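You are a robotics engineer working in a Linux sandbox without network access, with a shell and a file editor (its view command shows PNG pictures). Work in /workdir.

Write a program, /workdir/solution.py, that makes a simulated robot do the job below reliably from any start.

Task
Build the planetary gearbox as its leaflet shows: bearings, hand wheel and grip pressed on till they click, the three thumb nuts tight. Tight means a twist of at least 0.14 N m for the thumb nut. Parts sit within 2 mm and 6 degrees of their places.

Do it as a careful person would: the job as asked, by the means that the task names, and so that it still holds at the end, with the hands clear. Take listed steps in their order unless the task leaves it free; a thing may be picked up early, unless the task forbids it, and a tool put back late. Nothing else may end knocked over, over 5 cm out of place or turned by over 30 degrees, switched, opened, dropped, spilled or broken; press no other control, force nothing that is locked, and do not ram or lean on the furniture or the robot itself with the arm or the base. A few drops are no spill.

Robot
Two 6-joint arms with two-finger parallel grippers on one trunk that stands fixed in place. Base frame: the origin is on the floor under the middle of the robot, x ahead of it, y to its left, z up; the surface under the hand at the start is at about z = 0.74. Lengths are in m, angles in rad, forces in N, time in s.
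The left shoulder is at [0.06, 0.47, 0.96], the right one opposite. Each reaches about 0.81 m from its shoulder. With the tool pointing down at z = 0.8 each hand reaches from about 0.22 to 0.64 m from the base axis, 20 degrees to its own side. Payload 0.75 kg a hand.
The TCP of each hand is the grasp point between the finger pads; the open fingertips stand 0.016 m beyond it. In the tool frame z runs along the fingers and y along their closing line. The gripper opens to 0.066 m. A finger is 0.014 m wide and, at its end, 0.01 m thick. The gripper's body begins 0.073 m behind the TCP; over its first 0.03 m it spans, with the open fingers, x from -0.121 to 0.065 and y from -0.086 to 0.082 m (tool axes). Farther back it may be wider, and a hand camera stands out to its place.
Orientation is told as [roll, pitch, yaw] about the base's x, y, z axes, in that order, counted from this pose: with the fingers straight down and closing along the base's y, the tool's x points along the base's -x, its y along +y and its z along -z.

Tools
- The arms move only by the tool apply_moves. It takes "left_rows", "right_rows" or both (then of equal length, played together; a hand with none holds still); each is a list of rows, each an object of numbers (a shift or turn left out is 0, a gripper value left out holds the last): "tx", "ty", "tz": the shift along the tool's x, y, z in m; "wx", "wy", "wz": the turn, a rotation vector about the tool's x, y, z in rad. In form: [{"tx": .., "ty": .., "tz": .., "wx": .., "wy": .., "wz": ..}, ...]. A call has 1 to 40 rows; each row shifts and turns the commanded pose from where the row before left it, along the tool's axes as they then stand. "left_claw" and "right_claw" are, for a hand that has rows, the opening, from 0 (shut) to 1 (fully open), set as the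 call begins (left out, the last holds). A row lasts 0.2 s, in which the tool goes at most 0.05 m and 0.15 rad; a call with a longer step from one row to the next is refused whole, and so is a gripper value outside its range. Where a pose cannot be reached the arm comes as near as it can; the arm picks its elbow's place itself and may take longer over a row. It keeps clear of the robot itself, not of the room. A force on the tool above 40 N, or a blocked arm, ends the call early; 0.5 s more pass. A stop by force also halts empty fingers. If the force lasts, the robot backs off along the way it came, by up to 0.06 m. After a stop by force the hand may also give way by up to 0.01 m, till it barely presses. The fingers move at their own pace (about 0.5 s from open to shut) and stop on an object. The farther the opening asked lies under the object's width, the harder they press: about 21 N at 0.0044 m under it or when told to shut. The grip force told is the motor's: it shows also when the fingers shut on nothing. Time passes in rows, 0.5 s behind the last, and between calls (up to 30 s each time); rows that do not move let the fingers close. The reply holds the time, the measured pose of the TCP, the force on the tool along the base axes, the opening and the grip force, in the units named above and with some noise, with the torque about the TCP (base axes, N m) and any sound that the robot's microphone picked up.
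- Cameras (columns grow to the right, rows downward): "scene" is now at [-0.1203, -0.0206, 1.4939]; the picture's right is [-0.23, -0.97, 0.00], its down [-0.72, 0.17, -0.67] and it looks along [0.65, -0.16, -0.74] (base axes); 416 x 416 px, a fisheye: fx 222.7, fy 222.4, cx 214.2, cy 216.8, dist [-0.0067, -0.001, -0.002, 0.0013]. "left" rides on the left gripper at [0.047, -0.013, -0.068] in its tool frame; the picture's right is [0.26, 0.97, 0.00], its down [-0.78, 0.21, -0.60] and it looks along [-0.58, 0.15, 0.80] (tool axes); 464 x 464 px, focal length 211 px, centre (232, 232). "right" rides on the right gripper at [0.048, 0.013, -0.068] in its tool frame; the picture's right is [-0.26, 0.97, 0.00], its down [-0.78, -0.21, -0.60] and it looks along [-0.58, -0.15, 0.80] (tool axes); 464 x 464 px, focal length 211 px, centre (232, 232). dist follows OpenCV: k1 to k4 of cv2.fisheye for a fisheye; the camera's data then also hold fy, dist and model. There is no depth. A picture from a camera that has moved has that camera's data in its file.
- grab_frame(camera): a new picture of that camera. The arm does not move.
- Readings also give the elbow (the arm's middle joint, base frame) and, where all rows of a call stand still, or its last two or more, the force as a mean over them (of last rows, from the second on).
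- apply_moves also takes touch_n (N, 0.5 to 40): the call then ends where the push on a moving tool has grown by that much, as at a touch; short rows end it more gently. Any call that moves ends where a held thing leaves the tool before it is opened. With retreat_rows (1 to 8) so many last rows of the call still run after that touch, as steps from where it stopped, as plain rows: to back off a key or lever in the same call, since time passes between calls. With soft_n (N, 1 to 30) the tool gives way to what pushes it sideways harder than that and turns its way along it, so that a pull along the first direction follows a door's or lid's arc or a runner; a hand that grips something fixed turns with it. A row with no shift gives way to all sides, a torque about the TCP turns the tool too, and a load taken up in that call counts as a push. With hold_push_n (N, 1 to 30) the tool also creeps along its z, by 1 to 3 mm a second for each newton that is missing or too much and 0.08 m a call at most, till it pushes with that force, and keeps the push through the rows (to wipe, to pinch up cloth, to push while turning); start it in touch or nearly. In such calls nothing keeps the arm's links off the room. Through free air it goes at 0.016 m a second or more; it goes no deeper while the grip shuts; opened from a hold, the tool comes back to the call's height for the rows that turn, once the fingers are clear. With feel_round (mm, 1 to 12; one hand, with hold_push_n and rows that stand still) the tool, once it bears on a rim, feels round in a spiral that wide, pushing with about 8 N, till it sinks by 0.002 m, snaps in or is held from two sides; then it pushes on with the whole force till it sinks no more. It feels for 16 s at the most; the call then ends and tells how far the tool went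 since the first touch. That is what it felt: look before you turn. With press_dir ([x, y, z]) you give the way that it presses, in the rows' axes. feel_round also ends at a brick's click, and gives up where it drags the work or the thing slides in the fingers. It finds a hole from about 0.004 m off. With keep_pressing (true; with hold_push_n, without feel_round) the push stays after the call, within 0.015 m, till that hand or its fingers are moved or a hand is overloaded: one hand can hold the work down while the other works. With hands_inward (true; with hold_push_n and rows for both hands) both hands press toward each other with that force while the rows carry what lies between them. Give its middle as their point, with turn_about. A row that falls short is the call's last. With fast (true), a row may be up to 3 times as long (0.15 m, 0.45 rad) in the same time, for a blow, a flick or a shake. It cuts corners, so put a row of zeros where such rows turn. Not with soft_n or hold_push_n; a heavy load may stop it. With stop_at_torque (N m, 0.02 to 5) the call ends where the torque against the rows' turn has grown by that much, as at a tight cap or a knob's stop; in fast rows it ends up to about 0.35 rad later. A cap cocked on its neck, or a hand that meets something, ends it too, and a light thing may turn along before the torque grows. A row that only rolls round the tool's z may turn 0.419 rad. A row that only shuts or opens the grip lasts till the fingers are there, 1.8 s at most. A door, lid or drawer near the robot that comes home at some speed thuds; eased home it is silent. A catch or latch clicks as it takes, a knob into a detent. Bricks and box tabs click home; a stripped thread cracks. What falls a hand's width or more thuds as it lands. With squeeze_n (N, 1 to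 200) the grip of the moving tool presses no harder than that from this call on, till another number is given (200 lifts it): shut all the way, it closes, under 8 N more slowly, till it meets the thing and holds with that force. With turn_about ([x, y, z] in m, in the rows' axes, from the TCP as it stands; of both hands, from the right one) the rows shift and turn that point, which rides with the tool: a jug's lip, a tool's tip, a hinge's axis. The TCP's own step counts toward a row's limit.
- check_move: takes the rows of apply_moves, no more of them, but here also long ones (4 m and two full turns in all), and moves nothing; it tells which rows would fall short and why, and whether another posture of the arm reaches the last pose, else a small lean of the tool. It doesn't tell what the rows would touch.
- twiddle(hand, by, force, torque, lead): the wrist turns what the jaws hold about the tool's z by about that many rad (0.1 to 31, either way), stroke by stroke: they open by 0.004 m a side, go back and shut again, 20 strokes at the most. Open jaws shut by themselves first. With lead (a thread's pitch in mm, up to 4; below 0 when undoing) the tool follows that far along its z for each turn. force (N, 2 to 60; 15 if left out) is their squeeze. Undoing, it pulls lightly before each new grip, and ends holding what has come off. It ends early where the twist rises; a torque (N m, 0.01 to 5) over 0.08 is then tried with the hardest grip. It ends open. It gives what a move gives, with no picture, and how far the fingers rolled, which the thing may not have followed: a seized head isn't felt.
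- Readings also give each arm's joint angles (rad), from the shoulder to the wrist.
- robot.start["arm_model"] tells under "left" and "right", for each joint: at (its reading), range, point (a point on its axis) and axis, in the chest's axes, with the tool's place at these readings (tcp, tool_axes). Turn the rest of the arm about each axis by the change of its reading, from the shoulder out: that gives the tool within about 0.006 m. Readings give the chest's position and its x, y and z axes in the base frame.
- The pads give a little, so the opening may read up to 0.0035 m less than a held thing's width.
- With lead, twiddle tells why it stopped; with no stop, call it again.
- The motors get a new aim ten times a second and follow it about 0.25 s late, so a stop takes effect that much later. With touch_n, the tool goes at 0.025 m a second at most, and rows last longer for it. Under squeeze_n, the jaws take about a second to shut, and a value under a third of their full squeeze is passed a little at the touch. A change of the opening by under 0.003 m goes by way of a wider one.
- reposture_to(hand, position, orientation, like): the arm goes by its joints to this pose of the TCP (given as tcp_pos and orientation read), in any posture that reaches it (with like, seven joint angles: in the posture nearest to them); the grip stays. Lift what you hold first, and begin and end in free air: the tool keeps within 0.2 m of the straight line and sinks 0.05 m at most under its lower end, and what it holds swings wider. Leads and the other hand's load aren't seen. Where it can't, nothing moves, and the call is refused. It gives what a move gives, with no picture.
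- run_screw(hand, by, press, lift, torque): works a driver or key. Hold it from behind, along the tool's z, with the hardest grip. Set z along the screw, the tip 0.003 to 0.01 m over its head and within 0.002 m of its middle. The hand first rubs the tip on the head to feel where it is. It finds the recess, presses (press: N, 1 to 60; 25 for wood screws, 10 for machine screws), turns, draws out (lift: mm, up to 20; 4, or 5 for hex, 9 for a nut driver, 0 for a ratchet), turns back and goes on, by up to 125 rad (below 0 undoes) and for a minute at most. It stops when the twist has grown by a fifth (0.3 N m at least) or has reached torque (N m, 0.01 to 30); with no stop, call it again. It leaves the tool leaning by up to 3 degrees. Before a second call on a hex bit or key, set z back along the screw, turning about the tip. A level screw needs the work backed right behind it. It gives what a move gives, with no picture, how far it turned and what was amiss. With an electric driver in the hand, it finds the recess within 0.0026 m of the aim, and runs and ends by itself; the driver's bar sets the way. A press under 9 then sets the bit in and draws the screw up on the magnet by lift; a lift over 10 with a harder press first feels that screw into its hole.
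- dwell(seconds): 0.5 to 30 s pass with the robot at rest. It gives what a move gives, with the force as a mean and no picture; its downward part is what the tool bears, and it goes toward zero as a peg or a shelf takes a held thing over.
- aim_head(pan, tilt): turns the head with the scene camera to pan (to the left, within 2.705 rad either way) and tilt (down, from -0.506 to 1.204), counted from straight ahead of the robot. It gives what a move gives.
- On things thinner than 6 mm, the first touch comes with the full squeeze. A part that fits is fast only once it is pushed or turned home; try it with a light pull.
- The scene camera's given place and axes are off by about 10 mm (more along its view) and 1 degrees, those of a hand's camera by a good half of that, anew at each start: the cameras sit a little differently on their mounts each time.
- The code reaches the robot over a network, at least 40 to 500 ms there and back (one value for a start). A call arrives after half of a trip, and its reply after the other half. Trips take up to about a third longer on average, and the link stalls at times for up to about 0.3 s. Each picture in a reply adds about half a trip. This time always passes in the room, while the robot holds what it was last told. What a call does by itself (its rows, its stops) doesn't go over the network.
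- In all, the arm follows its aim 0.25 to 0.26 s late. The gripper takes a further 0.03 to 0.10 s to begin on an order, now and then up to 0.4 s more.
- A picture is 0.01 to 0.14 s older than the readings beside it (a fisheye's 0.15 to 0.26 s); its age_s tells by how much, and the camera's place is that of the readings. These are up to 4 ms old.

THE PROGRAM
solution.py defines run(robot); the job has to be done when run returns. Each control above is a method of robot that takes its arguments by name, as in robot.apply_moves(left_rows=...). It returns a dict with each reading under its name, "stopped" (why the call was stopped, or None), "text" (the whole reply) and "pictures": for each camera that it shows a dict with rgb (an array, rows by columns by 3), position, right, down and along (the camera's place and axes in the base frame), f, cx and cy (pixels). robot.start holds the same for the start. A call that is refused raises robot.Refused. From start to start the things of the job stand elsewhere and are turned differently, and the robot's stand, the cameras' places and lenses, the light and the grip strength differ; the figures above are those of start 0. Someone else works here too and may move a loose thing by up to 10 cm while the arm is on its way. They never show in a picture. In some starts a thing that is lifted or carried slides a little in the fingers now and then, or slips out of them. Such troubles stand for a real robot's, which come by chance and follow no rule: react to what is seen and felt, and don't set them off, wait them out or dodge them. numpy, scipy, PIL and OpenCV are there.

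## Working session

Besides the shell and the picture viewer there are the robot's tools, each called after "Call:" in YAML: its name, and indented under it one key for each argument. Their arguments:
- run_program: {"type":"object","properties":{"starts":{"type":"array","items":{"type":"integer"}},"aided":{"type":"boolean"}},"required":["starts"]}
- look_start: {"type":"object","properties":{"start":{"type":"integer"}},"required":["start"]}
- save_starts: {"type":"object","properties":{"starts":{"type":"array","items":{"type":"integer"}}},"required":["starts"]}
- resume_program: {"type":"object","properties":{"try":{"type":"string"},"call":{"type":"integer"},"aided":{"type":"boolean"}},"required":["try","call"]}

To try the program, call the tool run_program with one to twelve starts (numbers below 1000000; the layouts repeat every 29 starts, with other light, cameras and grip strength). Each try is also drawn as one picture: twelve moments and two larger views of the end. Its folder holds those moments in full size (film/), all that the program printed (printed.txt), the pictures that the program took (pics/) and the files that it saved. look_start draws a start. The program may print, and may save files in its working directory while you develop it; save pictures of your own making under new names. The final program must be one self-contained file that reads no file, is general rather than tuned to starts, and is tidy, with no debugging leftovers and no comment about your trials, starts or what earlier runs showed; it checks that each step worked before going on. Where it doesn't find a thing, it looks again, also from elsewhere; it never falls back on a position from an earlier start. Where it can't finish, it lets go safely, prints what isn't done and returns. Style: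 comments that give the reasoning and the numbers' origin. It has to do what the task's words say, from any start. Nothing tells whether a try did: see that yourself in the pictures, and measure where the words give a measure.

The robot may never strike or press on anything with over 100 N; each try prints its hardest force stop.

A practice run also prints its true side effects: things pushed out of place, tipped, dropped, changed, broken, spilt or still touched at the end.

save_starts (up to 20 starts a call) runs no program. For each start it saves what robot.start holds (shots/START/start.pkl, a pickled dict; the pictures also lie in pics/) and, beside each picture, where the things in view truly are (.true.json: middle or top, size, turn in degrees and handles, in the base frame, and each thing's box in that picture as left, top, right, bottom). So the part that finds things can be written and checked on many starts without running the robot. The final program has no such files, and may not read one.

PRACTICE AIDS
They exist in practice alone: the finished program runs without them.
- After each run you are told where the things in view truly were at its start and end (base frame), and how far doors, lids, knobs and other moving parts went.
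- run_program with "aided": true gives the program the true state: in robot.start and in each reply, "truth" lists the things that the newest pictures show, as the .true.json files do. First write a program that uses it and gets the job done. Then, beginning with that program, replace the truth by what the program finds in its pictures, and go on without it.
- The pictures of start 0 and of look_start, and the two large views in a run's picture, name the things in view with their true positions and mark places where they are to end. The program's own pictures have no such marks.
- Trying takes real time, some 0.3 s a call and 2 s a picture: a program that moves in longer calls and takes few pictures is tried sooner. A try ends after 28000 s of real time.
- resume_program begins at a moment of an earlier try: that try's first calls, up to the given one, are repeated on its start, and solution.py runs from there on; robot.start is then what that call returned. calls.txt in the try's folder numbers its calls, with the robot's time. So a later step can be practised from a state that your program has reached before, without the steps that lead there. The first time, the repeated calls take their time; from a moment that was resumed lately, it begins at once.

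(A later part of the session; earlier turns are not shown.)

View /workdir/v/a.png

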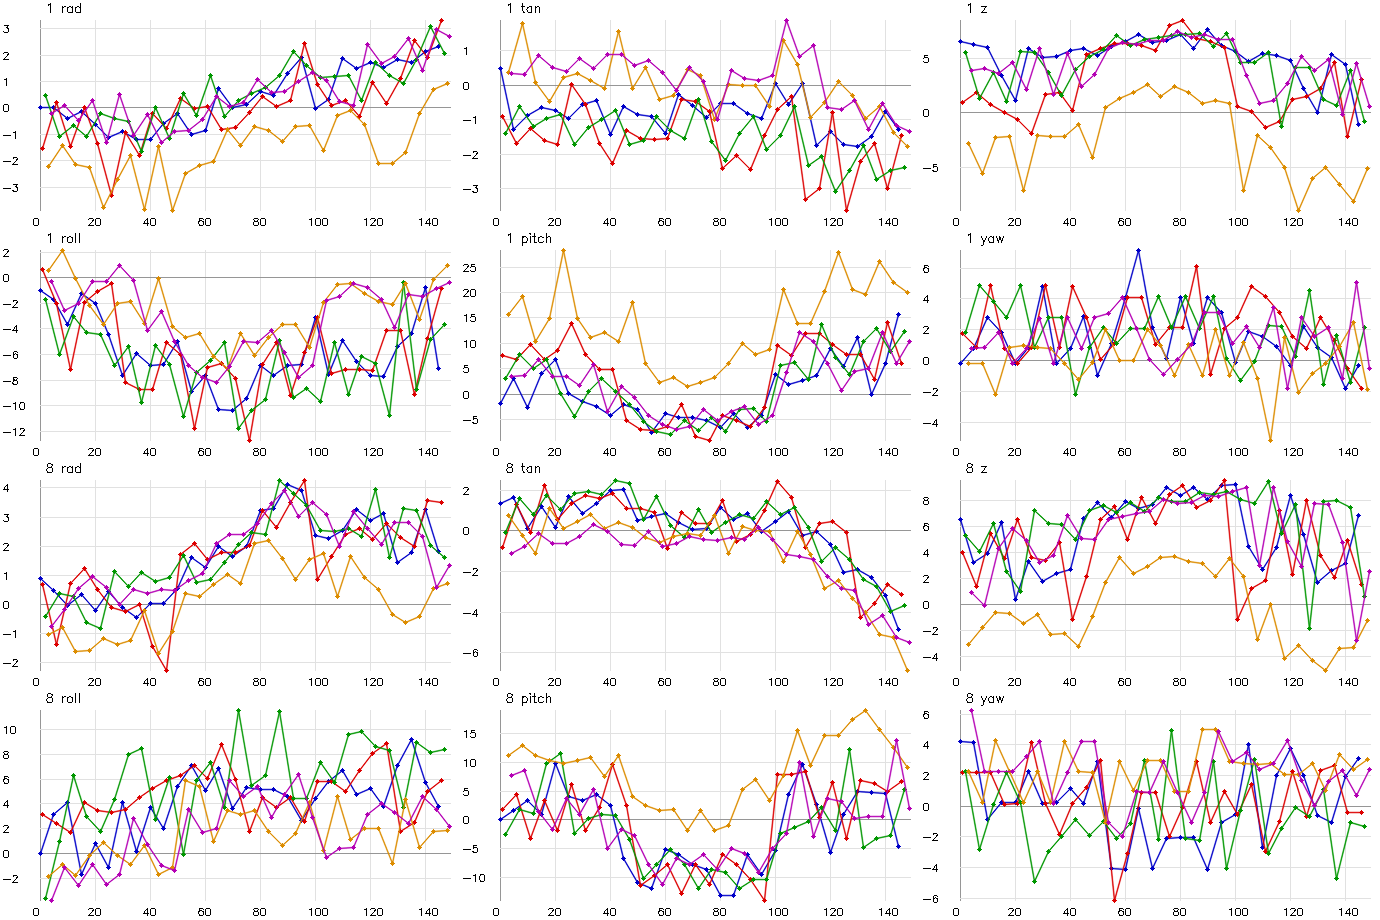

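```bash
cd /workdir; ls; cat kin.py; cat lib1.py
```

```text
__pycache__
an1.py
an2.py
an3.py
an4.py
basefit.pkl
basefit.py
basefit2.pkl
basefit2.py
basep.npy
crop.py
data.py
ev.py
fing.npz
fing.py
fing2.py
fing3.py
kin.py
kinfit.py
lib0.py
lib1.py
mock0.py
mont.py
pics
plot.py
runs
shots
shp.py
solution.py
start0
tile.py
v
import numpy as np
from scipy.spatial.transform import Rotation as Rot
R0=np.diag([-1.,1,-1])
def ori(rpy): return Rot.from_euler('xyz',rpy).as_matrix()@R0
def rx(a): c,s=np.cos(a),np.sin(a); return np.array([[1,0,0],[0,c,-s],[0,s,c]])
def ry(a): c,s=np.cos(a),np.sin(a); return np.array([[c,0,s],[0,1,0],[-s,0,c]])
def rz(a): c,s=np.cos(a),np.sin(a); return np.array([[c,-s,0],[s,c,0],[0,0,1]])
SG={'left':-1,'right':1}
LT=0.1997
def shoulder(side): return np.array([0.06,-0.47*SG[side],0.96])
# q: 6 joints (dummy removed)
def fk(side,q,frames=False):
    s=SG[side]; p=shoulder(side)
    R1=rz(s*q[0]); R2=R1@ry(q[1]); e=p+R2@np.array([0.06,0,0.3])
    R3=R2@ry(q[2]); w=e+R3@np.array([0,0,0.3])
    R4=R3@rz(s*q[3]); R5=R4@ry(q[4]); R6=R5@rz(s*q[5])
    t=w+R6[:,2]*LT
    if frames:
        pts=np.array([p,p,e,w,w,w]); ax=np.array([s*R1[:,2],R2[:,1],R3[:,1],s*R4[:,2],R5[:,1],s*R6[:,2]])
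        return t,R6,pts,ax
    return t,R6
def jac(side,q):
    t,R,pts,ax=fk(side,q,True)
    return np.vstack([np.cross(ax,t-pts).T,ax.T])
LU=np.hypot(0.06,0.3); AU=np.arctan2(0.06,0.3)
def ik(side,t,R,near=None):
    s=SG[side]; w=t-R[:,2]*LT-shoulder(side)
    az=np.arctan2(w[1],w[0]); r=np.hypot(w[0],w[1]); d=np.hypot(r,w[2])
    c=(d*d-LU*LU-0.09)/(2*LU*0.3)
    if abs(c)>1: return None
    e=np.arccos(c)
    a=np.arctan2(r,w[2])-np.arctan2(0.3*np.sin(e),LU+0.3*np.cos(e))
    q1=a-AU; q2=e+AU
    M=(rz(az)@ry(q1+q2)).T@R
    q4=np.arccos(np.clip(M[2,2],-1,1)); q3=np.arctan2(M[1,2],M[0,2]); q5=np.arctan2(M[2,1],-M[2,0])
    return np.array([s*az,q1,q2,s*q3,q4,s*q5])
def jq(r,side):
    q=r[side+'_joint angles']; return np.array([q[0],q[1],q[3],q[4],q[5],q[6]])
from kin import *
import pickle
class Log:
    def __init__(s,robot):
        s.r=robot; s.log=[('start',{},s.strip(robot.start))]; s.last=robot.start; s.start=robot.start; s.Refused=robot.Refused
        s.cmd={a:s.read(a) for a in SG}
    def strip(s,r): return r
    def read(s,a): return np.array(s.last[a+'_tcp_pos']),ori(s.last[a+'_orientation'])
    def call(s,name,**kw):
        r=getattr(s.r,name)(**kw)
        if 'left_tcp_pos' in r: s.last=r
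        s.log.append((name,dict(kw,cmd=dict(s.cmd),last=s.last if name=='grab_frame' else None),r)); return r
    def save(s): pickle.dump(s.log,open('log.pkl','wb'))
    def rows(s,a,p,R,step=0.04,rstep=0.12):
        p0,Ra=s.cmd[a]
        w=Rot.from_matrix(Ra.T@R).as_rotvec(); d=p-p0
        n=max(1,int(np.ceil(max(np.linalg.norm(d)/step,np.linalg.norm(w)/rstep))))
        rows=[];Rc=Ra
        for i in range(n):
            t=Rc.T@d/n
            rows.append(dict(tx=t[0],ty=t[1],tz=t[2],wx=w[0]/n,wy=w[1]/n,wz=w[2]/n))
            Rc=Rc@Rot.from_rotvec(w/n).as_matrix()
        return [{k:float(v) for k,v in r.items()} for r in rows]
    def go(s,a,p,R,claw=None,step=0.04,**kw):
        p=np.array(p,float)
        assert ik(a,p,R) is not None,('unreachable',p)
        k={a+'_rows':s.rows(a,p,R,step)}
        if claw is not None:k[a+'_claw']=claw
        s.cmd[a]=(p,R)
        return s.call('apply_moves',**k,**kw)
    def pic(s,c): return s.call('grab_frame',camera=c)
def facing(a,p,pitch=0.,turn=0.):
    d=np.array(p)[:2]-shoulder(a)[:2]; az=np.arctan2(d[1],d[0])
    return rz(az)@ry(-pitch)@R0@rz(turn)
def qrows(g,a,qs):
    rows=[];p0,Ra=g.cmd[a]
    for q in qs:
        p,R=fk(a,q); t=Ra.T@(p-p0); w=Rot.from_matrix(Ra.T@R).as_rotvec()
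        rows.append({k:float(v) for k,v in zip(('tx','ty','tz','wx','wy','wz'),np.r_[t,w])}); p0,Ra=p,R
    g.cmd[a]=(p0,Ra); return rows
def qgo(g,a,qs,**kw): return g.call('apply_moves',**{a+'_rows':qrows(g,a,qs)},**kw)
```

```bash
cd /workdir; cat solution.py; cat mock0.py; cat data.py ev.py shp.py
```

```text
import sys,time,os
sys.path.insert(0,'/workdir')
from lib1 import *
def run(robot):
    g=Log(robot); k=int(os.getcwd().split('start')[-1]); rng=np.random.default_rng(k)
    for a in SG:
        g.cmd[a]=(g.cmd[a][0],R0)
        p=np.array([0.33,-0.4*SG[a],0.98]); g.go(a,p,facing(a,p,0.3))
    a='left' if k%2 else 'right'
    out=[]
    for pose in range(3):
        p0=np.array([[.4,.08,.88],[.35,.25,.88],[.45,.0,.88]][pose])*[1,-SG[a],1]; pit=[0,0,.4][pose]
        g.go(a,p0+[0,0,.03],facing(a,p0,pit,.5))
        for i in range(10):
          for pat in range(5):
            p=p0+rng.normal(size=3)*.003; R=facing(a,p0,pit,.5); q=ik(a,p,R); up=ik(a,p+[0,0,.035],R)-q
            side=np.array([.015,0,0,.025,0,.025]); db=np.array([.005,.02,-.010,.008,.010,.008])
            qs=[(ik(a,*g.cmd[a])+q+up*1.3+side)/2,q+up*1.3+side]
            if pat==0: qs+=[q+up*(1-t)+side*max(0,1-2*t) for t in np.arange(1,7)/6]
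            if pat==1: qs+=[q+up*(1-t)+side*(1-t) for t in np.arange(1,3)/2]
            if pat==2: qs+=[q+up*(1-t)+side*(1-t) for t in np.arange(1,13)/12]
            if pat==3: qs+=[q+up*.3]+[q+db*1.5*(-1)**j*(1-j/8) for j in range(9)]
            if pat==4: qs+=[q+up*(1-t)+db*[1,0,1,1,1,1]*2*(-1)**j*(1-t) for j,t in enumerate(np.arange(1,11)/10)]
            qgo(g,a,qs); rec=[ik(a,*g.read(a))-q]
            g.call('dwell',seconds=.5); rec.append(ik(a,*g.read(a))-q)
            if pat==0:
                for j in range(1,4):
                    q2=ik(a,p-[0,0,.003*j],R); qgo(g,a,[q2]); rec.append(ik(a,*g.read(a))-q2)
            out.append((a,pose,pat,q,rec))
    pickle.dump(out,open('out.pkl','wb'))
import pickle,sys,runpy,os,numpy as np
from kin import *
class Refused(Exception): pass
class Mock:
    Refused=Refused
    def __init__(s,k):
        s.start=pickle.load(open(f'/workdir/shots/{k}/start.pkl','rb')); s.t=0
        import json; s.start['truth']=json.load(open(f'/workdir/shots/{k}/pics/000_scene.true.json'))['things']
        s.X={a:[np.array(s.start[a+'_tcp_pos']),R0] for a in SG}; s.n=0
    def rep(s):
        r=dict(s.start); r['time']=s.t; s.n+=1
        for a in SG:
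            r[a+'_tcp_pos']=list(s.X[a][0]); r[a+'_orientation']=list(Rot.from_matrix(s.X[a][1]@R0).as_euler('xyz'))
        return r
    def apply_moves(s,**k):
        for a in SG:
            rows=k.get(a+'_rows',[]); assert len(rows)<=40
            for r in rows:
                t=np.array([r.get(x,0) for x in('tx','ty','tz')]); w=np.array([r.get(x,0) for x in('wx','wy','wz')]); m=3 if k.get('fast') else 1
                assert np.linalg.norm(t)<=.05*m and (np.linalg.norm(w)<=.15*m or (not t.any() and not w[:2].any() and abs(w[2])<.419)),(t,w)
                p,R=s.X[a]; s.X[a]=[p+R@t,R@Rot.from_rotvec(w).as_matrix()]; s.t+=.2
                assert ik(a,*s.X[a]) is not None,s.X[a]
        s.t+=.7; return s.rep()
    def __getattr__(s,n):
        def f(**k): s.t+=k.get('seconds',.5); return s.rep()
        return f
if __name__=='__main__':
    k=sys.argv[1]; os.makedirs(f'/tmp/m_start{k}',exist_ok=True); os.chdir(f'/tmp/m_start{k}'); m=Mock(int(k))
    runpy.run_path('/workdir/solution.py')['run'](m); print('mock ok',m.t,m.n)
import pickle,numpy as np
from kin import *
def pics(run):
    log=pickle.load(open(f'/workdir/runs/{run}/log.pkl','rb')); out=[]
    for i,(n,k,r) in enumerate(log):
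        if n=='grab_frame':
            a=k['camera']; out.append(dict(a=a,pic=r['pictures'][a],last=k['last'],truth=r.get('truth'),i=i,cmd=k['cmd']))
    return out,log
import numpy as np,cv2
def grads(rgb):
    im=cv2.GaussianBlur(rgb.astype(np.float32),(0,0),0.6)
    return im,cv2.Scharr(im,-1,1,0)/32,cv2.Scharr(im,-1,0,1)/32
def samp(im,uv):
    uv=uv.astype(np.float32); return cv2.remap(im,uv[...,0],uv[...,1],cv2.INTER_LINEAR,borderMode=cv2.BORDER_CONSTANT)
def find(G,uv,n,L,sig,w=None,floor=2.5,cap=12):
    s=np.arange(-L-1,L+1.1,0.5)
    P=uv[:,None]+s[None,:,None]*n[:,None]
    d=samp(G[1],P)*n[:,None,:1]+samp(G[2],P)*n[:,None,1:]
    m=np.sqrt((d*d).mean(2)) if w is None else np.maximum(d@w,0)
    pk=(m[:,1:-1]>=m[:,:-2])&(m[:,1:-1]>m[:,2:])&(m[:,1:-1]>floor)
    sc=pk*m[:,1:-1]/(m[:,1:-1]+cap)*np.exp(-0.5*(s[1:-1]/sig)**2)
    k=sc.argmax(1)+1; i=np.arange(len(k))
    k=np.clip(k,2,len(s)-3)
    a,b,c=m[i,k-2],m[i,k],m[i,k+2]
    off=s[k]+np.clip(0.5*(a-c)/np.minimum(a-2*b+c,-1e-6),-.6,.6)
    return off,np.where(sc.max(1)>0,b/(b+cap),0)
def overlay(rgb,pts,box=None,S=3,gam=0.7,cols=None):
    x0,y0,x1,y1=box or (0,0,464,464)
    im=(255*(rgb/255.)**gam).astype(np.uint8)[...,::-1]
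    im=cv2.copyMakeBorder(im,300,300,300,300,0)[300+y0:300+y1,300+x0:300+x1]
    im=cv2.resize(im,None,fx=S,fy=S,interpolation=cv2.INTER_CUBIC)
    for i,P in enumerate(pts):
        for u,v in P:
            x,y=(u-x0+.5)*S-.5,(v-y0+.5)*S-.5
            if abs(x)<5000 and abs(y)<5000: cv2.circle(im,(int(x*16),int(y*16)),12,(cols or [(0,255,0),(255,0,255),(0,0,255),(255,255,0),(0,255,255)])[i%5],-1,16,4)
    return im
import numpy as np,cv2
from ev import *
from scipy.spatial.transform import Rotation as Rot
class Shape:
    def __init__(s): s.P=np.zeros((0,3)); s.T=np.zeros((0,3)); s.id=np.zeros(0,int); s.limbs=[]; s.solids=[]; s.n=0
    def add(s,P,T): s.P=np.vstack([s.P,P]); s.T=np.vstack([s.T,T]); s.id=np.r_[s.id,np.full(len(P),s.n)]; s.n+=1
    def circle(s,x,y,z,r,n):
        a=np.arange(n)*2*np.pi/n; s.add(np.c_[x+r*np.cos(a),y+r*np.sin(a),np.full(n,z)],np.c_[-np.sin(a),np.cos(a),np.zeros(n)])
    def limb(s,x,y,z0,z1,r,n): s.limbs.append((x,y,z0,z1,r,n,s.n)); s.n+=1
    def solid(s,x,y,z0,z1,r,ri=0): s.solids.append((x,y,z0,z1,r,ri))
    def edges(s,eye):
        P,T,I=[s.P],[s.T],[s.id]
        for x,y,z0,z1,r,n,i in s.limbs:
            d=eye[:2]-(x,y); D=np.hypot(*d); a0=np.arctan2(d[1],d[0]); da=np.arccos(min(1,r/D))
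            for sg in (-1,1):
                a=a0+sg*da; P.append(np.c_[np.full(n,x+r*np.cos(a)),np.full(n,y+r*np.sin(a)),z0+(z1-z0)*(np.arange(n)+.5)/n]); T.append(np.tile([0,0,-sg],(n,1))); I.append(np.full(n,i))
        return np.vstack(P),np.vstack(T).astype(float),np.concatenate(I)
    def hidden(s,P,eye,eps=0.0002):
        S=np.array(s.solids); d=eye-P; dz=np.where(abs(d[:,2])<1e-9,1e-9,d[:,2])[:,None]
        a=(S[:,2]+eps/2-P[:,2:])/dz; b=(S[:,3]-eps/2-P[:,2:])/dz
        t0=np.clip(np.minimum(a,b),0,1); t1=np.clip(np.maximum(a,b),0,1)
        ox=P[:,:1]-S[:,0]; oy=P[:,1:2]-S[:,1]; dx=d[:,:1]; dy=d[:,1:2]
        tm=np.clip(-(ox*dx+oy*dy)/(dx*dx+dy*dy+1e-12),t0,t1)
        rad=lambda t:np.hypot(ox+t*dx,oy+t*dy)
        return ((t1>t0)&(rad(tm)<S[:,4]-eps/4)&(np.maximum(rad(t0),rad(t1))>S[:,5]+eps/4)).any(1)
def project(R,t,P,f=210.9):
    X=P@R.T+t; return X[...,:2]/X[...,2:]*f+231.5
def uvn(R,t,P,T):
    uv=project(R,t,P); d=project(R,t,P+1e-4*T)-uv; d/=np.linalg.norm(d,axis=1)[:,None]+1e-12
    return uv,np.c_[-d[:,1],d[:,0]]
def fingermask(C,w,grow=4):
    mk=np.zeros((464,464),np.uint8)
    for sg in (-1,1):
        y=w/2
        V=np.array([[.005,y,.016],[-.005,y,.016],[-.005-.361*.07,y+.0984*.07,-.054],[.005+.167*.05,y+.519*.05,-.034],[.005+.167*.05,y+.003,-.034],[-.03,y+.04,-.054]])*[1,sg,1]
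        V2=np.array([[.012,y+.003,-.022],[.012,y+.022,-.016],[.013,y+.045,-.03],[.015,y+.05,-.054],[.015,y+.004,-.054],[-.03,y+.05,-.054],[-.03,y+.007,-.054]])*[1,sg,1]
        for U in (V,V2):
            X=(U-C[1])@C[0].T; uv=X[:,:2]/np.maximum(X[:,2:],0.004)*210.9+231.5
            cv2.fillConvexPoly(mk,cv2.convexHull(uv.astype(np.int32)),1)
    return cv2.dilate(mk,np.ones((2*grow+1,)*2,np.uint8))
def ok(uv,mask,m=4):
    i=np.clip(np.round(uv).astype(int),0,463); return (uv>m).all(1)&(uv<463-m).all(1)&(mask[i[:,1],i[:,0]]==0)
def gn(R,t,P,T,z,wt,prior=None,iters=3,c=0.6):
    for _ in range(iters):
        X=P@R.T+t; uv,n=uvn(R,t,P,T); r=((z-uv)*n).sum(1)
        g=np.c_[n,-(n*X[:,:2]).sum(1)/X[:,2]]*210.9/X[:,2:]
        J=np.c_[np.cross(X-t,g),g]; w=wt/(1+(r/c)**2)/0.3**2
        H=J.T@(J*w[:,None]); b=J.T@(w*r)
        Hp=H.copy()
        if prior:
            Rp,tp,W=prior; e=np.r_[Rot.from_matrix(Rp@R.T).as_rotvec(),tp-t]; Hp=H+W; b=b+W@e
        d=np.linalg.solve(Hp,b); R=Rot.from_rotvec(d[:3]).as_matrix()@R; t=t+d[3:]
    return R,t,H,r
```

```bash
cd /workdir; cat fing3.py basefit.py basefit2.py kinfit.py; cat shots/0/pics/000_scene.true.json | head -c 5000
```

```text
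from fing import *
from ev import *
m=np.load('fing.npz')['m']
def pts(m,w):
    P=[];T=[]
    for sg in (-1,1):
        for k,(a,b) in enumerate(lines(m,w,sg)):
            t=[np.linspace(.25,.75,4),np.linspace(.06,.9,24),np.linspace(.08,.62,14)][k]
            P.append(a+t[:,None]*(b-a)); T.append(np.tile((b-a)*sg*(1 if k<2 else -1),(len(t),1)))
    return np.vstack(P),np.vstack(T)
def uvn(C,P,T):
    uv=proj(C,P); t=proj(C,P+1e-3*T)-uv; t/=np.linalg.norm(t,axis=1)[:,None]
    return uv,np.c_[-t[:,1],t[:,0]]
def mount(a,rgb,w):
    G=grads(rgb);P,T=pts(m,w)
    gx=cv2.GaussianBlur(G[1].mean(2),(0,0),2);gy=cv2.GaussianBlur(G[2].mean(2),(0,0),2)
    D=np.mgrid[-16:13:1.5,-14:15:1.5,-15:15:1.5].reshape(3,-1).T*1e-3
    C=cam(a,np.zeros(6)); _,n=uvn(C,P,T)
    uv=proj(C,(P[None]-D[:,None]).reshape(-1,3)).reshape(len(D),-1,2)
    s=np.clip(samp(gx,uv)*n[:,0]+samp(gy,uv)*n[:,1],-5,10).sum(1)
    x=np.r_[0,0,0,D[s.argmax()]]
    for L,sig in [(8,5),(5,3),(3,2),(2,1)]:
        uv,n=uvn(cam(a,x),P,T); off,wt=find(G,uv,n,L,sig,np.ones(3)/3); z=uv+off[:,None]*n
        def res(x):
            uv,n=uvn(cam(a,x),P,T); return np.r_[((z-uv)*n).sum(1)*(wt>.2)/.3,x/[.01,.01,.01,.005,.005,.005]]
        s=least_squares(res,x,x_scale=.01,loss='soft_l1');x=s.x
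    return x,np.median(abs(s.fun))*.3
if __name__=='__main__':
  for a in SG:
    X=[]
    for i in range(20):
        d=pickle.load(open(f'shots/{i}/start.pkl','rb')); x,r=mount(a,d['pictures'][a]['rgb'],d[a+'_grip_width']); X.append(np.r_[x*1e3,r])
    X=np.array(X); print(a,X.mean(0).round(2),X.std(0).round(2),X[:,6].max(),abs(X).max(0).round(1)); print(X[[1,5,8,12]].round(1))
from data import *
from shp import *
import fing,fing3,sys
from scipy.optimize import least_squares
np.set_printoptions(precision=2,suppress=True,linewidth=200)
def base(p):
    t,Rp,rp,rt,zt,Rb,zs,zc,rc,z0=p*1e-3; s=Shape()
    s.circle(0,0,t,.075,120); s.circle(0,0,z0,Rb,90); s.solid(0,0,0,t,.075)
    for k in range(3):
        a=np.pi/2+k*2*np.pi/3; x,y=Rp*np.cos(a),Rp*np.sin(a)
        s.limb(x,y,t+.003,.05,rp,10); s.circle(x,y,zt,rt,14); s.circle(x,y,zs,rp,14); s.circle(x,y,t,rp,12); s.solid(x,y,t,zs,rp); s.solid(x,y,zs,zt,rt)
    s.circle(0,0,zc,rc,12); s.circle(0,0,t,rp,12); s.solid(0,0,t,zc-.001,rp)
    return s
p=np.array([8,37.5,4,3,61,75,60,17,3,0.])
def fit(s,G,mask,R,t,sched):
    for L,sig in sched:
        eye=-R.T@t; P,T,I=s.edges(eye); uv,n=uvn(R,t,P,T); v=ok(uv,mask)&~s.hidden(P,eye)
        off,wt=find(G,uv[v],n[v],L,sig); z=uv[v]+off[:,None]*n[v]
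        R,t,H,r=gn(R,t,P[v],T[v],z,wt,(R,t,np.diag([1/.05**2]*3+[1/.01**2]*3)),c=sig/2)
    return R,t,H,(v,z,wt,r)
def coarse(s,G,mask,R,t):
    lum=np.log(cv2.GaussianBlur(G[0].mean(2),(0,0),1.5)+10); gx=cv2.Scharr(lum,-1,1,0)/32*(1-mask);gy=cv2.Scharr(lum,-1,0,1)/32*(1-mask)
    eye=-R.T@t; P,T,I=s.edges(eye); v=(I==0); P,T=P[v],T[v]; best=(-9,)
    for w in np.mgrid[-.14:.141:.007,-.14:.141:.007].reshape(2,-1).T:
      Q=Rot.from_rotvec(np.r_[w,0]).as_matrix()
      for k in (0.93,.965,1,1.035,1.07):
        uv,n=uvn(Q@R,Q@t*k,P,T); sc=np.clip(samp(gx,uv[None])[0]*n[:,0]+samp(gy,uv[None])[0]*n[:,1],-.02,.06).sum()
        if sc>best[0]: best=(sc,Q@R,Q@t*k)
    return best[1:]
if __name__=='__main__':
  D=[]
  for run in ['008_start1','008_start5','008_start8','008_start12']:
    P,log=pics(run); b=[t for t in log[0][2]['truth'] if t['name']=='gearbox base'][0]
    Rb=rz(np.radians(b['yaw'])); tb=np.r_[b['centre'][:2],0.748]
    C={a:fing.cam(a,fing3.mount(a,[q for q in P if q['a']==a][0]['pic']['rgb'],0.0661)[0]) for a in SG}
    for q in P[10:]:
        a=q['a']; tt,Rt=np.array(q['last'][a+'_tcp_pos']),ori(q['last'][a+'_orientation'])
        Rc=C[a][0]@Rt.T; c=tt+Rt@(C[a][1]+[0.0045,0,0])
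        G=grads(q['pic']['rgb']); mask=fingermask(C[a],.066); s=base(p)
        R,t=coarse(s,G,mask,Rc@Rb,Rc@(tb-c))
        R,t,H,o=fit(s,G,mask,R,t,[(10,6),(8,5),(6,4),(5,3),(4,2),(3,1.5),(2,1),(2,1)])
        D.append(dict(run=run,a=a,R=R,t=t,H=H,C=C[a],Rb=Rb,tb=tb,last=q['last'],rgb=q['pic']['rgb'],cmd=q['cmd'],q=np.mean((abs(o[3])<.7)*(o[2]>0))))
    print(np.array([d['q'] for d in D[-72:]]))
  pickle.dump(D,open('basefit.pkl','wb'))
  out=[]
  for d in D[::24]:
    eye=-d['R'].T@d['t']; P,T,I=s.edges(eye); uv=project(d['R'],d['t'],P); v=ok(uv,fingermask(d['C'],.066))&~s.hidden(P,eye)
    c=project(d['R'],d['t'],np.array([0,0,.02])).astype(int); out.append(overlay(d['rgb'],[uv[v]],(c[0]-110,c[1]-110,c[0]+110,c[1]+110),1.6,.7))
  cv2.imwrite('v/a.png',np.vstack([np.hstack(out[i:i+4]) for i in (0,4,8)]))
from basefit import *
D=pickle.load(open('basefit.pkl','rb'))
def refine(make,p,items,fitf,iters=4,step=0.01,damp=1.):
    for it in range(iters):
        s=make(p); A=np.eye(len(p))*damp; b=np.zeros(len(p)); S=[make(p+step*e) for e in np.eye(len(p))]; rs=[]
        for d in items:
            R,t,H,(v,z,wt,r)=fitf(s,d); d['R'],d['t'],d['H']=R,t,H; d['q']=np.mean((abs(r)<.7)*(wt>0)); 
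            eye=-R.T@t; P,T,I=s.edges(eye); P,T=P[v],T[v]; uv,n=uvn(R,t,P,T); r=((z-uv)*n).sum(1); X=P@R.T+t
            g=np.c_[n,-(n*X[:,:2]).sum(1)/X[:,2]]*210.9/X[:,2:]; J=np.c_[np.cross(X-t,g),g]
            K=np.array([((project(R,t,q.edges(eye)[0][v])-uv)*n).sum(1)/step for q in S]).T
            w=wt/(1+(r/.5)**2)/.09; Hi=np.linalg.inv(J.T@(J*w[:,None])+d.get('W',np.eye(6)*1e-3)); B=K.T@(J*w[:,None])
            A+=K.T@(K*w[:,None])-B@Hi@B.T; b+=K.T@(w*r)-B@Hi@J.T@(w*r); rs.append(np.c_[I[v],r,wt])
        p=p+np.linalg.solve(A,b)*1.3; print(p,np.mean([d['q'] for d in items]))
    rs=np.vstack(rs); print([(int(i),round(np.median(abs(rs[rs[:,0]==i,1])),2),round(np.mean(rs[rs[:,0]==i,2]),2)) for i in np.unique(rs[:,0])])
    return p
if __name__=='__main__':
  def ff(s,d): return fit(s,grads(d['rgb']),fingermask(d['C'],.066),d['R'],d['t'],[(3,1.5),(2,1)])
  p=refine(base,p,[d for d in D[::2] if d['q']>.6],ff,7)
  s=base(p)
  for d in D:
    G=grads(d['rgb']);mk=fingermask(d['C'],.066)
    R,t,H,o=fit(s,G,mk,d['R'],d['t'],[(6,4),(4,2),(3,1.5),(2,1),(2,1)]); d.update(R=R,t=t,H=H,q=np.mean((abs(o[3])<.7)*(o[2]>0)))
  pickle.dump(D,open('basefit2.pkl','wb')); np.save('basep.npy',p)
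  for d in D[::9]:
    a=d['a']; Rc=d['R']@d['Rb'].T; c=d['tb']-Rc.T@d['t']; Rt=Rc.T@d['C'][0]; tt=c-Rt@(d['C'][1]+[.0045,0,0])
    R0_=ori(d['last'][a+'_orientation'])
    print(d['run'][4:],a[0],'q%.2f'%d['q'],jq(d['last'],a),'dp',(tt-d['last'][a+'_tcp_pos'])*1e3,'dR',np.degrees(Rot.from_matrix(Rt@R0_.T).as_rotvec()))
from data import *
from scipy.optimize import least_squares
import sys
np.set_printoptions(precision=2,suppress=True,linewidth=220)
D=pickle.load(open('basefit2.pkl','rb'))
for d in D: d.pop('rgb')
def grav(a,q):
    t,R,pts,ax=fk(a,q,True); e,w=pts[2],pts[3]
    M=[(1,.8,(pts[1]+e)/2),(2,.8,(e+w)/2),(4,.9,w+R[:,2]*.08)]
    return np.array([sum(np.cross(c-pts[j],[0,0,-9.8*m])@ax[j] for k,m,c in M if j<=k+1 and (k==4 or j<=k)) for j in range(6)])
for d in D:
    a=d['a']; d['qr']=ik(a,np.array(d['last'][a+'_tcp_pos']),ori(d['last'][a+'_orientation'])); d['g']=grav(a,d['qr'])
    d['e']=ik(a,*d['cmd'][a])-d['qr']
def resid(d,x,mode):
    a=d['a']; q=d['qr']+x[:6]
    if 'g' in mode: q=q+x[15:21]*d['g']/np.array([1,4,3,.3,.7,1])
    if 'e' in mode: q=q+x[21:27]*d['e']/0.01
    t,R=fk(a,q)
    if 'w' in mode: R=Rot.from_rotvec(x[27:30]).as_matrix()@R; t=t+x[30:33]
    t=t+R@x[9:12]; R=R@Rot.from_rotvec(x[12:15]).as_matrix()
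    Rb=rz(x[8])@d['Rb']; tb=d['tb']+[x[6],x[7],0]
    Rc=d['C'][0]@R.T; c=t+R@(d['C'][1]+[.0045,0,0])
    Rp,tp=Rc@Rb,Rc@(tb-c)
    return np.r_[Rc.T@Rot.from_matrix(d['R']@Rp.T).as_rotvec(),Rc.T@(d['t']-tp)]
sig=np.r_[[.05]*6,.0004,.0004,.005,[.003]*3,[.01]*3,[.03]*6,[.01]*6,[.05]*3,[.01]*3]
if __name__=='__main__':
 for run in ['008_start1','008_start5','008_start8','008_start12']:
  for a in SG:
    S=[d for d in D if d['run']==run and d['a']==a and d['q']>.66]
    for mode in sys.argv[1:]:
        f=lambda x:np.r_[np.concatenate([resid(d,x,mode)/np.r_[[.004]*3,[.0007]*3] for d in S]),x/sig]
        s=least_squares(f,np.zeros(33),x_scale=sig,loss='soft_l1'); r=np.array([resid(d,s.x,mode) for d in S]); x=s.x*1e3
        print(run[4:],a[0],len(S),mode,'mad mrad/mm',1.48*np.median(abs(r),0)*1e3,'off',x[:6].round(),'tool',x[9:15].round(1),'g',x[15:21].round(),'e',x[21:27].round(1) if 'e' in mode else '',x[27:].round() if 'w' in mode else '')
{"time_s": 0.0, "things": [{"name": "gearbox base", "centre": [0.337, 0.11, 0.778], "size": [0.15, 0.15, 0.061], "yaw": -1.0, "tilt": 0, "foot_top_z": [0.748, 0.809], "box": [133, 249, 174, 286]}, {"name": "sun gear", "centre": [0.359, 0.411, 0.782], "size": [0.042, 0.042, 0.068], "yaw": -165.0, "tilt": 0, "foot_top_z": [0.748, 0.816], "box": [78, 263, 90, 277]}, {"name": "planet gear", "centre": [0.498, -0.356, 0.747], "size": [0.042, 0.042, 0.014], "yaw": -103.0, "tilt": 0, "foot_top_z": [0.74, 0.754], "box": [251, 214, 259, 222]}, {"name": "planet gear", "centre": [0.317, -0.112, 0.755], "size": [0.042, 0.042, 0.014], "yaw": 61.0, "tilt": 0, "foot_top_z": [0.748, 0.762], "box": [206, 256, 217, 266]}, {"name": "planet gear", "centre": [0.32, -0.041, 0.755], "size": [0.042, 0.042, 0.014], "yaw": 6.0, "tilt": 0, "foot_top_z": [0.748,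 0.762], "box": [187, 258, 199, 269]}, {"name": "ring gear", "centre": [0.488, 0.398, 0.755], "size": [0.136, 0.135, 0.014], "yaw": 21.0, "tilt": 0, "foot_top_z": [0.748, 0.762], "box": [76, 233, 105, 261]}, {"name": "three-armed carrier", "centre": [0.536, 0.051, 0.753], "size": [0.086, 0.077, 0.01], "yaw": 113.0, "tilt": 0, "foot_top_z": [0.748, 0.758], "box": [153, 217, 170, 232]}, {"name": "spacer", "centre": [0.395, 0.252, 0.756], "size": [0.014, 0.014, 0.016], "yaw": 24.0, "tilt": 0, "foot_top_z": [0.748, 0.764]}, {"name": "spacer", "centre": [0.494, -0.198, 0.756], "size": [0.014, 0.014, 0.016], "yaw": 85.0, "tilt": 0, "foot_top_z": [0.748, 0.764]}, {"name": "spacer", "centre": [0.532, -0.127, 0.756], "size": [0.014, 0.014, 0.016], "yaw": -100.0, "tilt": 0, "foot_top_z": [0.748, 0.764]}, {"name": "spacer", "centre": [0.439, -0.023, 0.756], "size": [0.014, 0.014, 0.016], "yaw": 71.0, "tilt": 0, "foot_top_z": [0.748, 0.764]}, {"name": "ball bearing", "centre": [0.405, -0.034, 0.758], "size": [0.022, 0.022, 0.007], "yaw": -89.0, "tilt": 0, "foot_top_z": [0.755, 0.762]}, {"name": "ball bearing", "centre": [0.405, -0.09, 0.758], "size": [0.022, 0.022, 0.007], "yaw": -89.0, "tilt": 0, "foot_top_z": [0.755, 0.762]}, {"name": "ball bearing", "centre": [0.406, -0.146, 0.758], "size": [0.022, 0.022, 0.007], "yaw": -89.0, "tilt": 0, "foot_top_z": [0.755, 0.762]}, {"name": "ball bearing", "centre": [0.407, -0.202, 0.758], "size": [0.022, 0.022, 0.007], "yaw": -89.0, "tilt": 0, "foot_top_z": [0.755, 0.762]}, {"name": "thumb nut", "centre": [0.442, 0.256, 0.755], "size": [0.025, 0.025, 0.014], "yaw": 124.0, "tilt": 0, "foot_top_z": [0.748, 0.762]}]}
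```

View /workdir/start0/pics/000_scene.png

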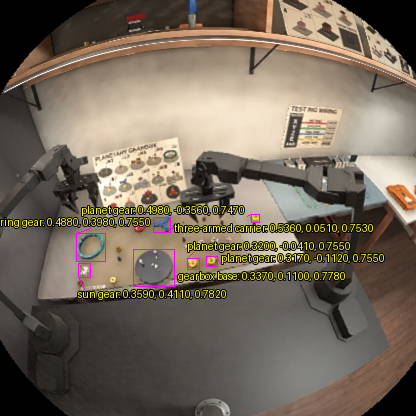

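```bash
cd /workdir; ls v runs runs/007_start0 runs/007_start0/pics | head -120; cat tile.py crop.py
```

```text
runs:
002_start1
003_start0
004_start0
004_start1
004_start2
005_start0
005_start1
005_start2
005_start3
005_start4
005_start5
005_start7
005_start8
006_start0
007_start0
008_start1
008_start12
008_start5
008_start8
009_start1
009_start8
010_start1
010_start8
011_start1
011_start8

runs/007_start0:
calls.txt
film
film.png
log.pkl
pics
printed.txt
solution.py

runs/007_start0/pics:
000_left.json
000_left.png
000_right.json
000_right.png
000_scene.json
000_scene.png
007_left.json
007_left.png
012_left.json
012_left.png
017_left.json
017_left.png
022_left.json
022_left.png
028_left.json
028_left.png
033_left.json
033_left.png
038_left.json
038_left.png
044_left.json
044_left.png
049_left.json
049_left.png
055_left.json
055_left.png
060_left.json
060_left.png
066_left.json
066_left.png
071_left.json
071_left.png
077_left.json
077_left.png
082_left.json
082_left.png
088_left.json
088_left.png
093_left.json
093_left.png
100_right.json
100_right.png
105_right.json
105_right.png
111_right.json
111_right.png
116_right.json
116_right.png
121_right.json
121_right.png
126_right.json
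126_right.png
132_right.json
132_right.png
136_right.json
136_right.png
141_right.json
141_right.png

v:
a.png
b.png
m_left0.png
m_left1.png
m_right0.png
m_right1.png
m_scene0.png
m_scene1.png
import sys,numpy as np,cv2
# tile.py out cols scale rot files...
out,cols,sc,rot=sys.argv[1],int(sys.argv[2]),float(sys.argv[3]),int(sys.argv[4])
ims=[cv2.imread(f) for f in sys.argv[5:]]
ims=[cv2.resize(i[::-1,::-1] if rot else i,None,fx=sc,fy=sc,interpolation=cv2.INTER_CUBIC if sc>=1 else cv2.INTER_AREA) for i in ims]
h=max(i.shape[0] for i in ims);w=max(i.shape[1] for i in ims)
ims=[cv2.copyMakeBorder(i,0,h-i.shape[0],0,w-i.shape[1],0) for i in ims]
import os
for i,f in zip(ims,sys.argv[5:]): cv2.putText(i,os.path.basename(f)[:-4],(3,12),0,0.45,(0,255,0),1)
while len(ims)%cols: ims.append(np.zeros_like(ims[0]))
cv2.imwrite(out,np.vstack([np.hstack(ims[r:r+cols]) for r in range(0,len(ims),cols)]))
import sys,cv2,numpy as np,glob
# crop.py out dir cols size n:cx:cy:half ...   (coords in the 180deg-rotated picture)
out,d,cols,S=sys.argv[1],sys.argv[2],int(sys.argv[3]),int(sys.argv[4])
ims=[]
for a in sys.argv[5:]:
    n,cx,cy,h=a.split(':');cx,cy,h=int(cx),int(cy),int(h)
    im=cv2.imread(glob.glob(f'{d}/{n}_*.png')[0] if '_' not in n else f'{d}/{n}.png')[::-1,::-1]
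    im=cv2.copyMakeBorder(im,200,200,200,200,0)[200+cy-h:200+cy+h,200+cx-h:200+cx+h]
    im=cv2.resize(im,(S,S),interpolation=cv2.INTER_LANCZOS4);cv2.putText(im,n,(3,12),0,0.45,(0,255,0),1);ims.append(im)
while len(ims)%cols: ims.append(np.zeros_like(ims[0]))
cv2.imwrite(out,np.vstack([np.hstack(ims[r:r+cols]) for r in range(0,len(ims),cols)]))
```

```bash
cd /workdir; python3 tile.py v/a.png 4 0.85 1 $(ls runs/007_start0/pics/*_left.png | sed -n '2,17p'); ls runs/003_start0/pics
```

```text
000_left.json
000_left.png
000_right.json
000_right.png
000_scene.json
000_scene.png
003_left.json
003_left.png
006_left.json
006_left.png
008_left.json
008_left.png
010_left.json
010_left.png
013_left.json
013_left.png
015_left.json
015_left.png
018_left.json
018_left.png
020_left.json
020_left.png
022_left.json
022_left.png
025_left.json
025_left.png
027_left.json
027_left.png
030_left.json
030_left.png
032_left.json
032_left.png
034_left.json
034_left.png
037_left.json
037_left.png
```

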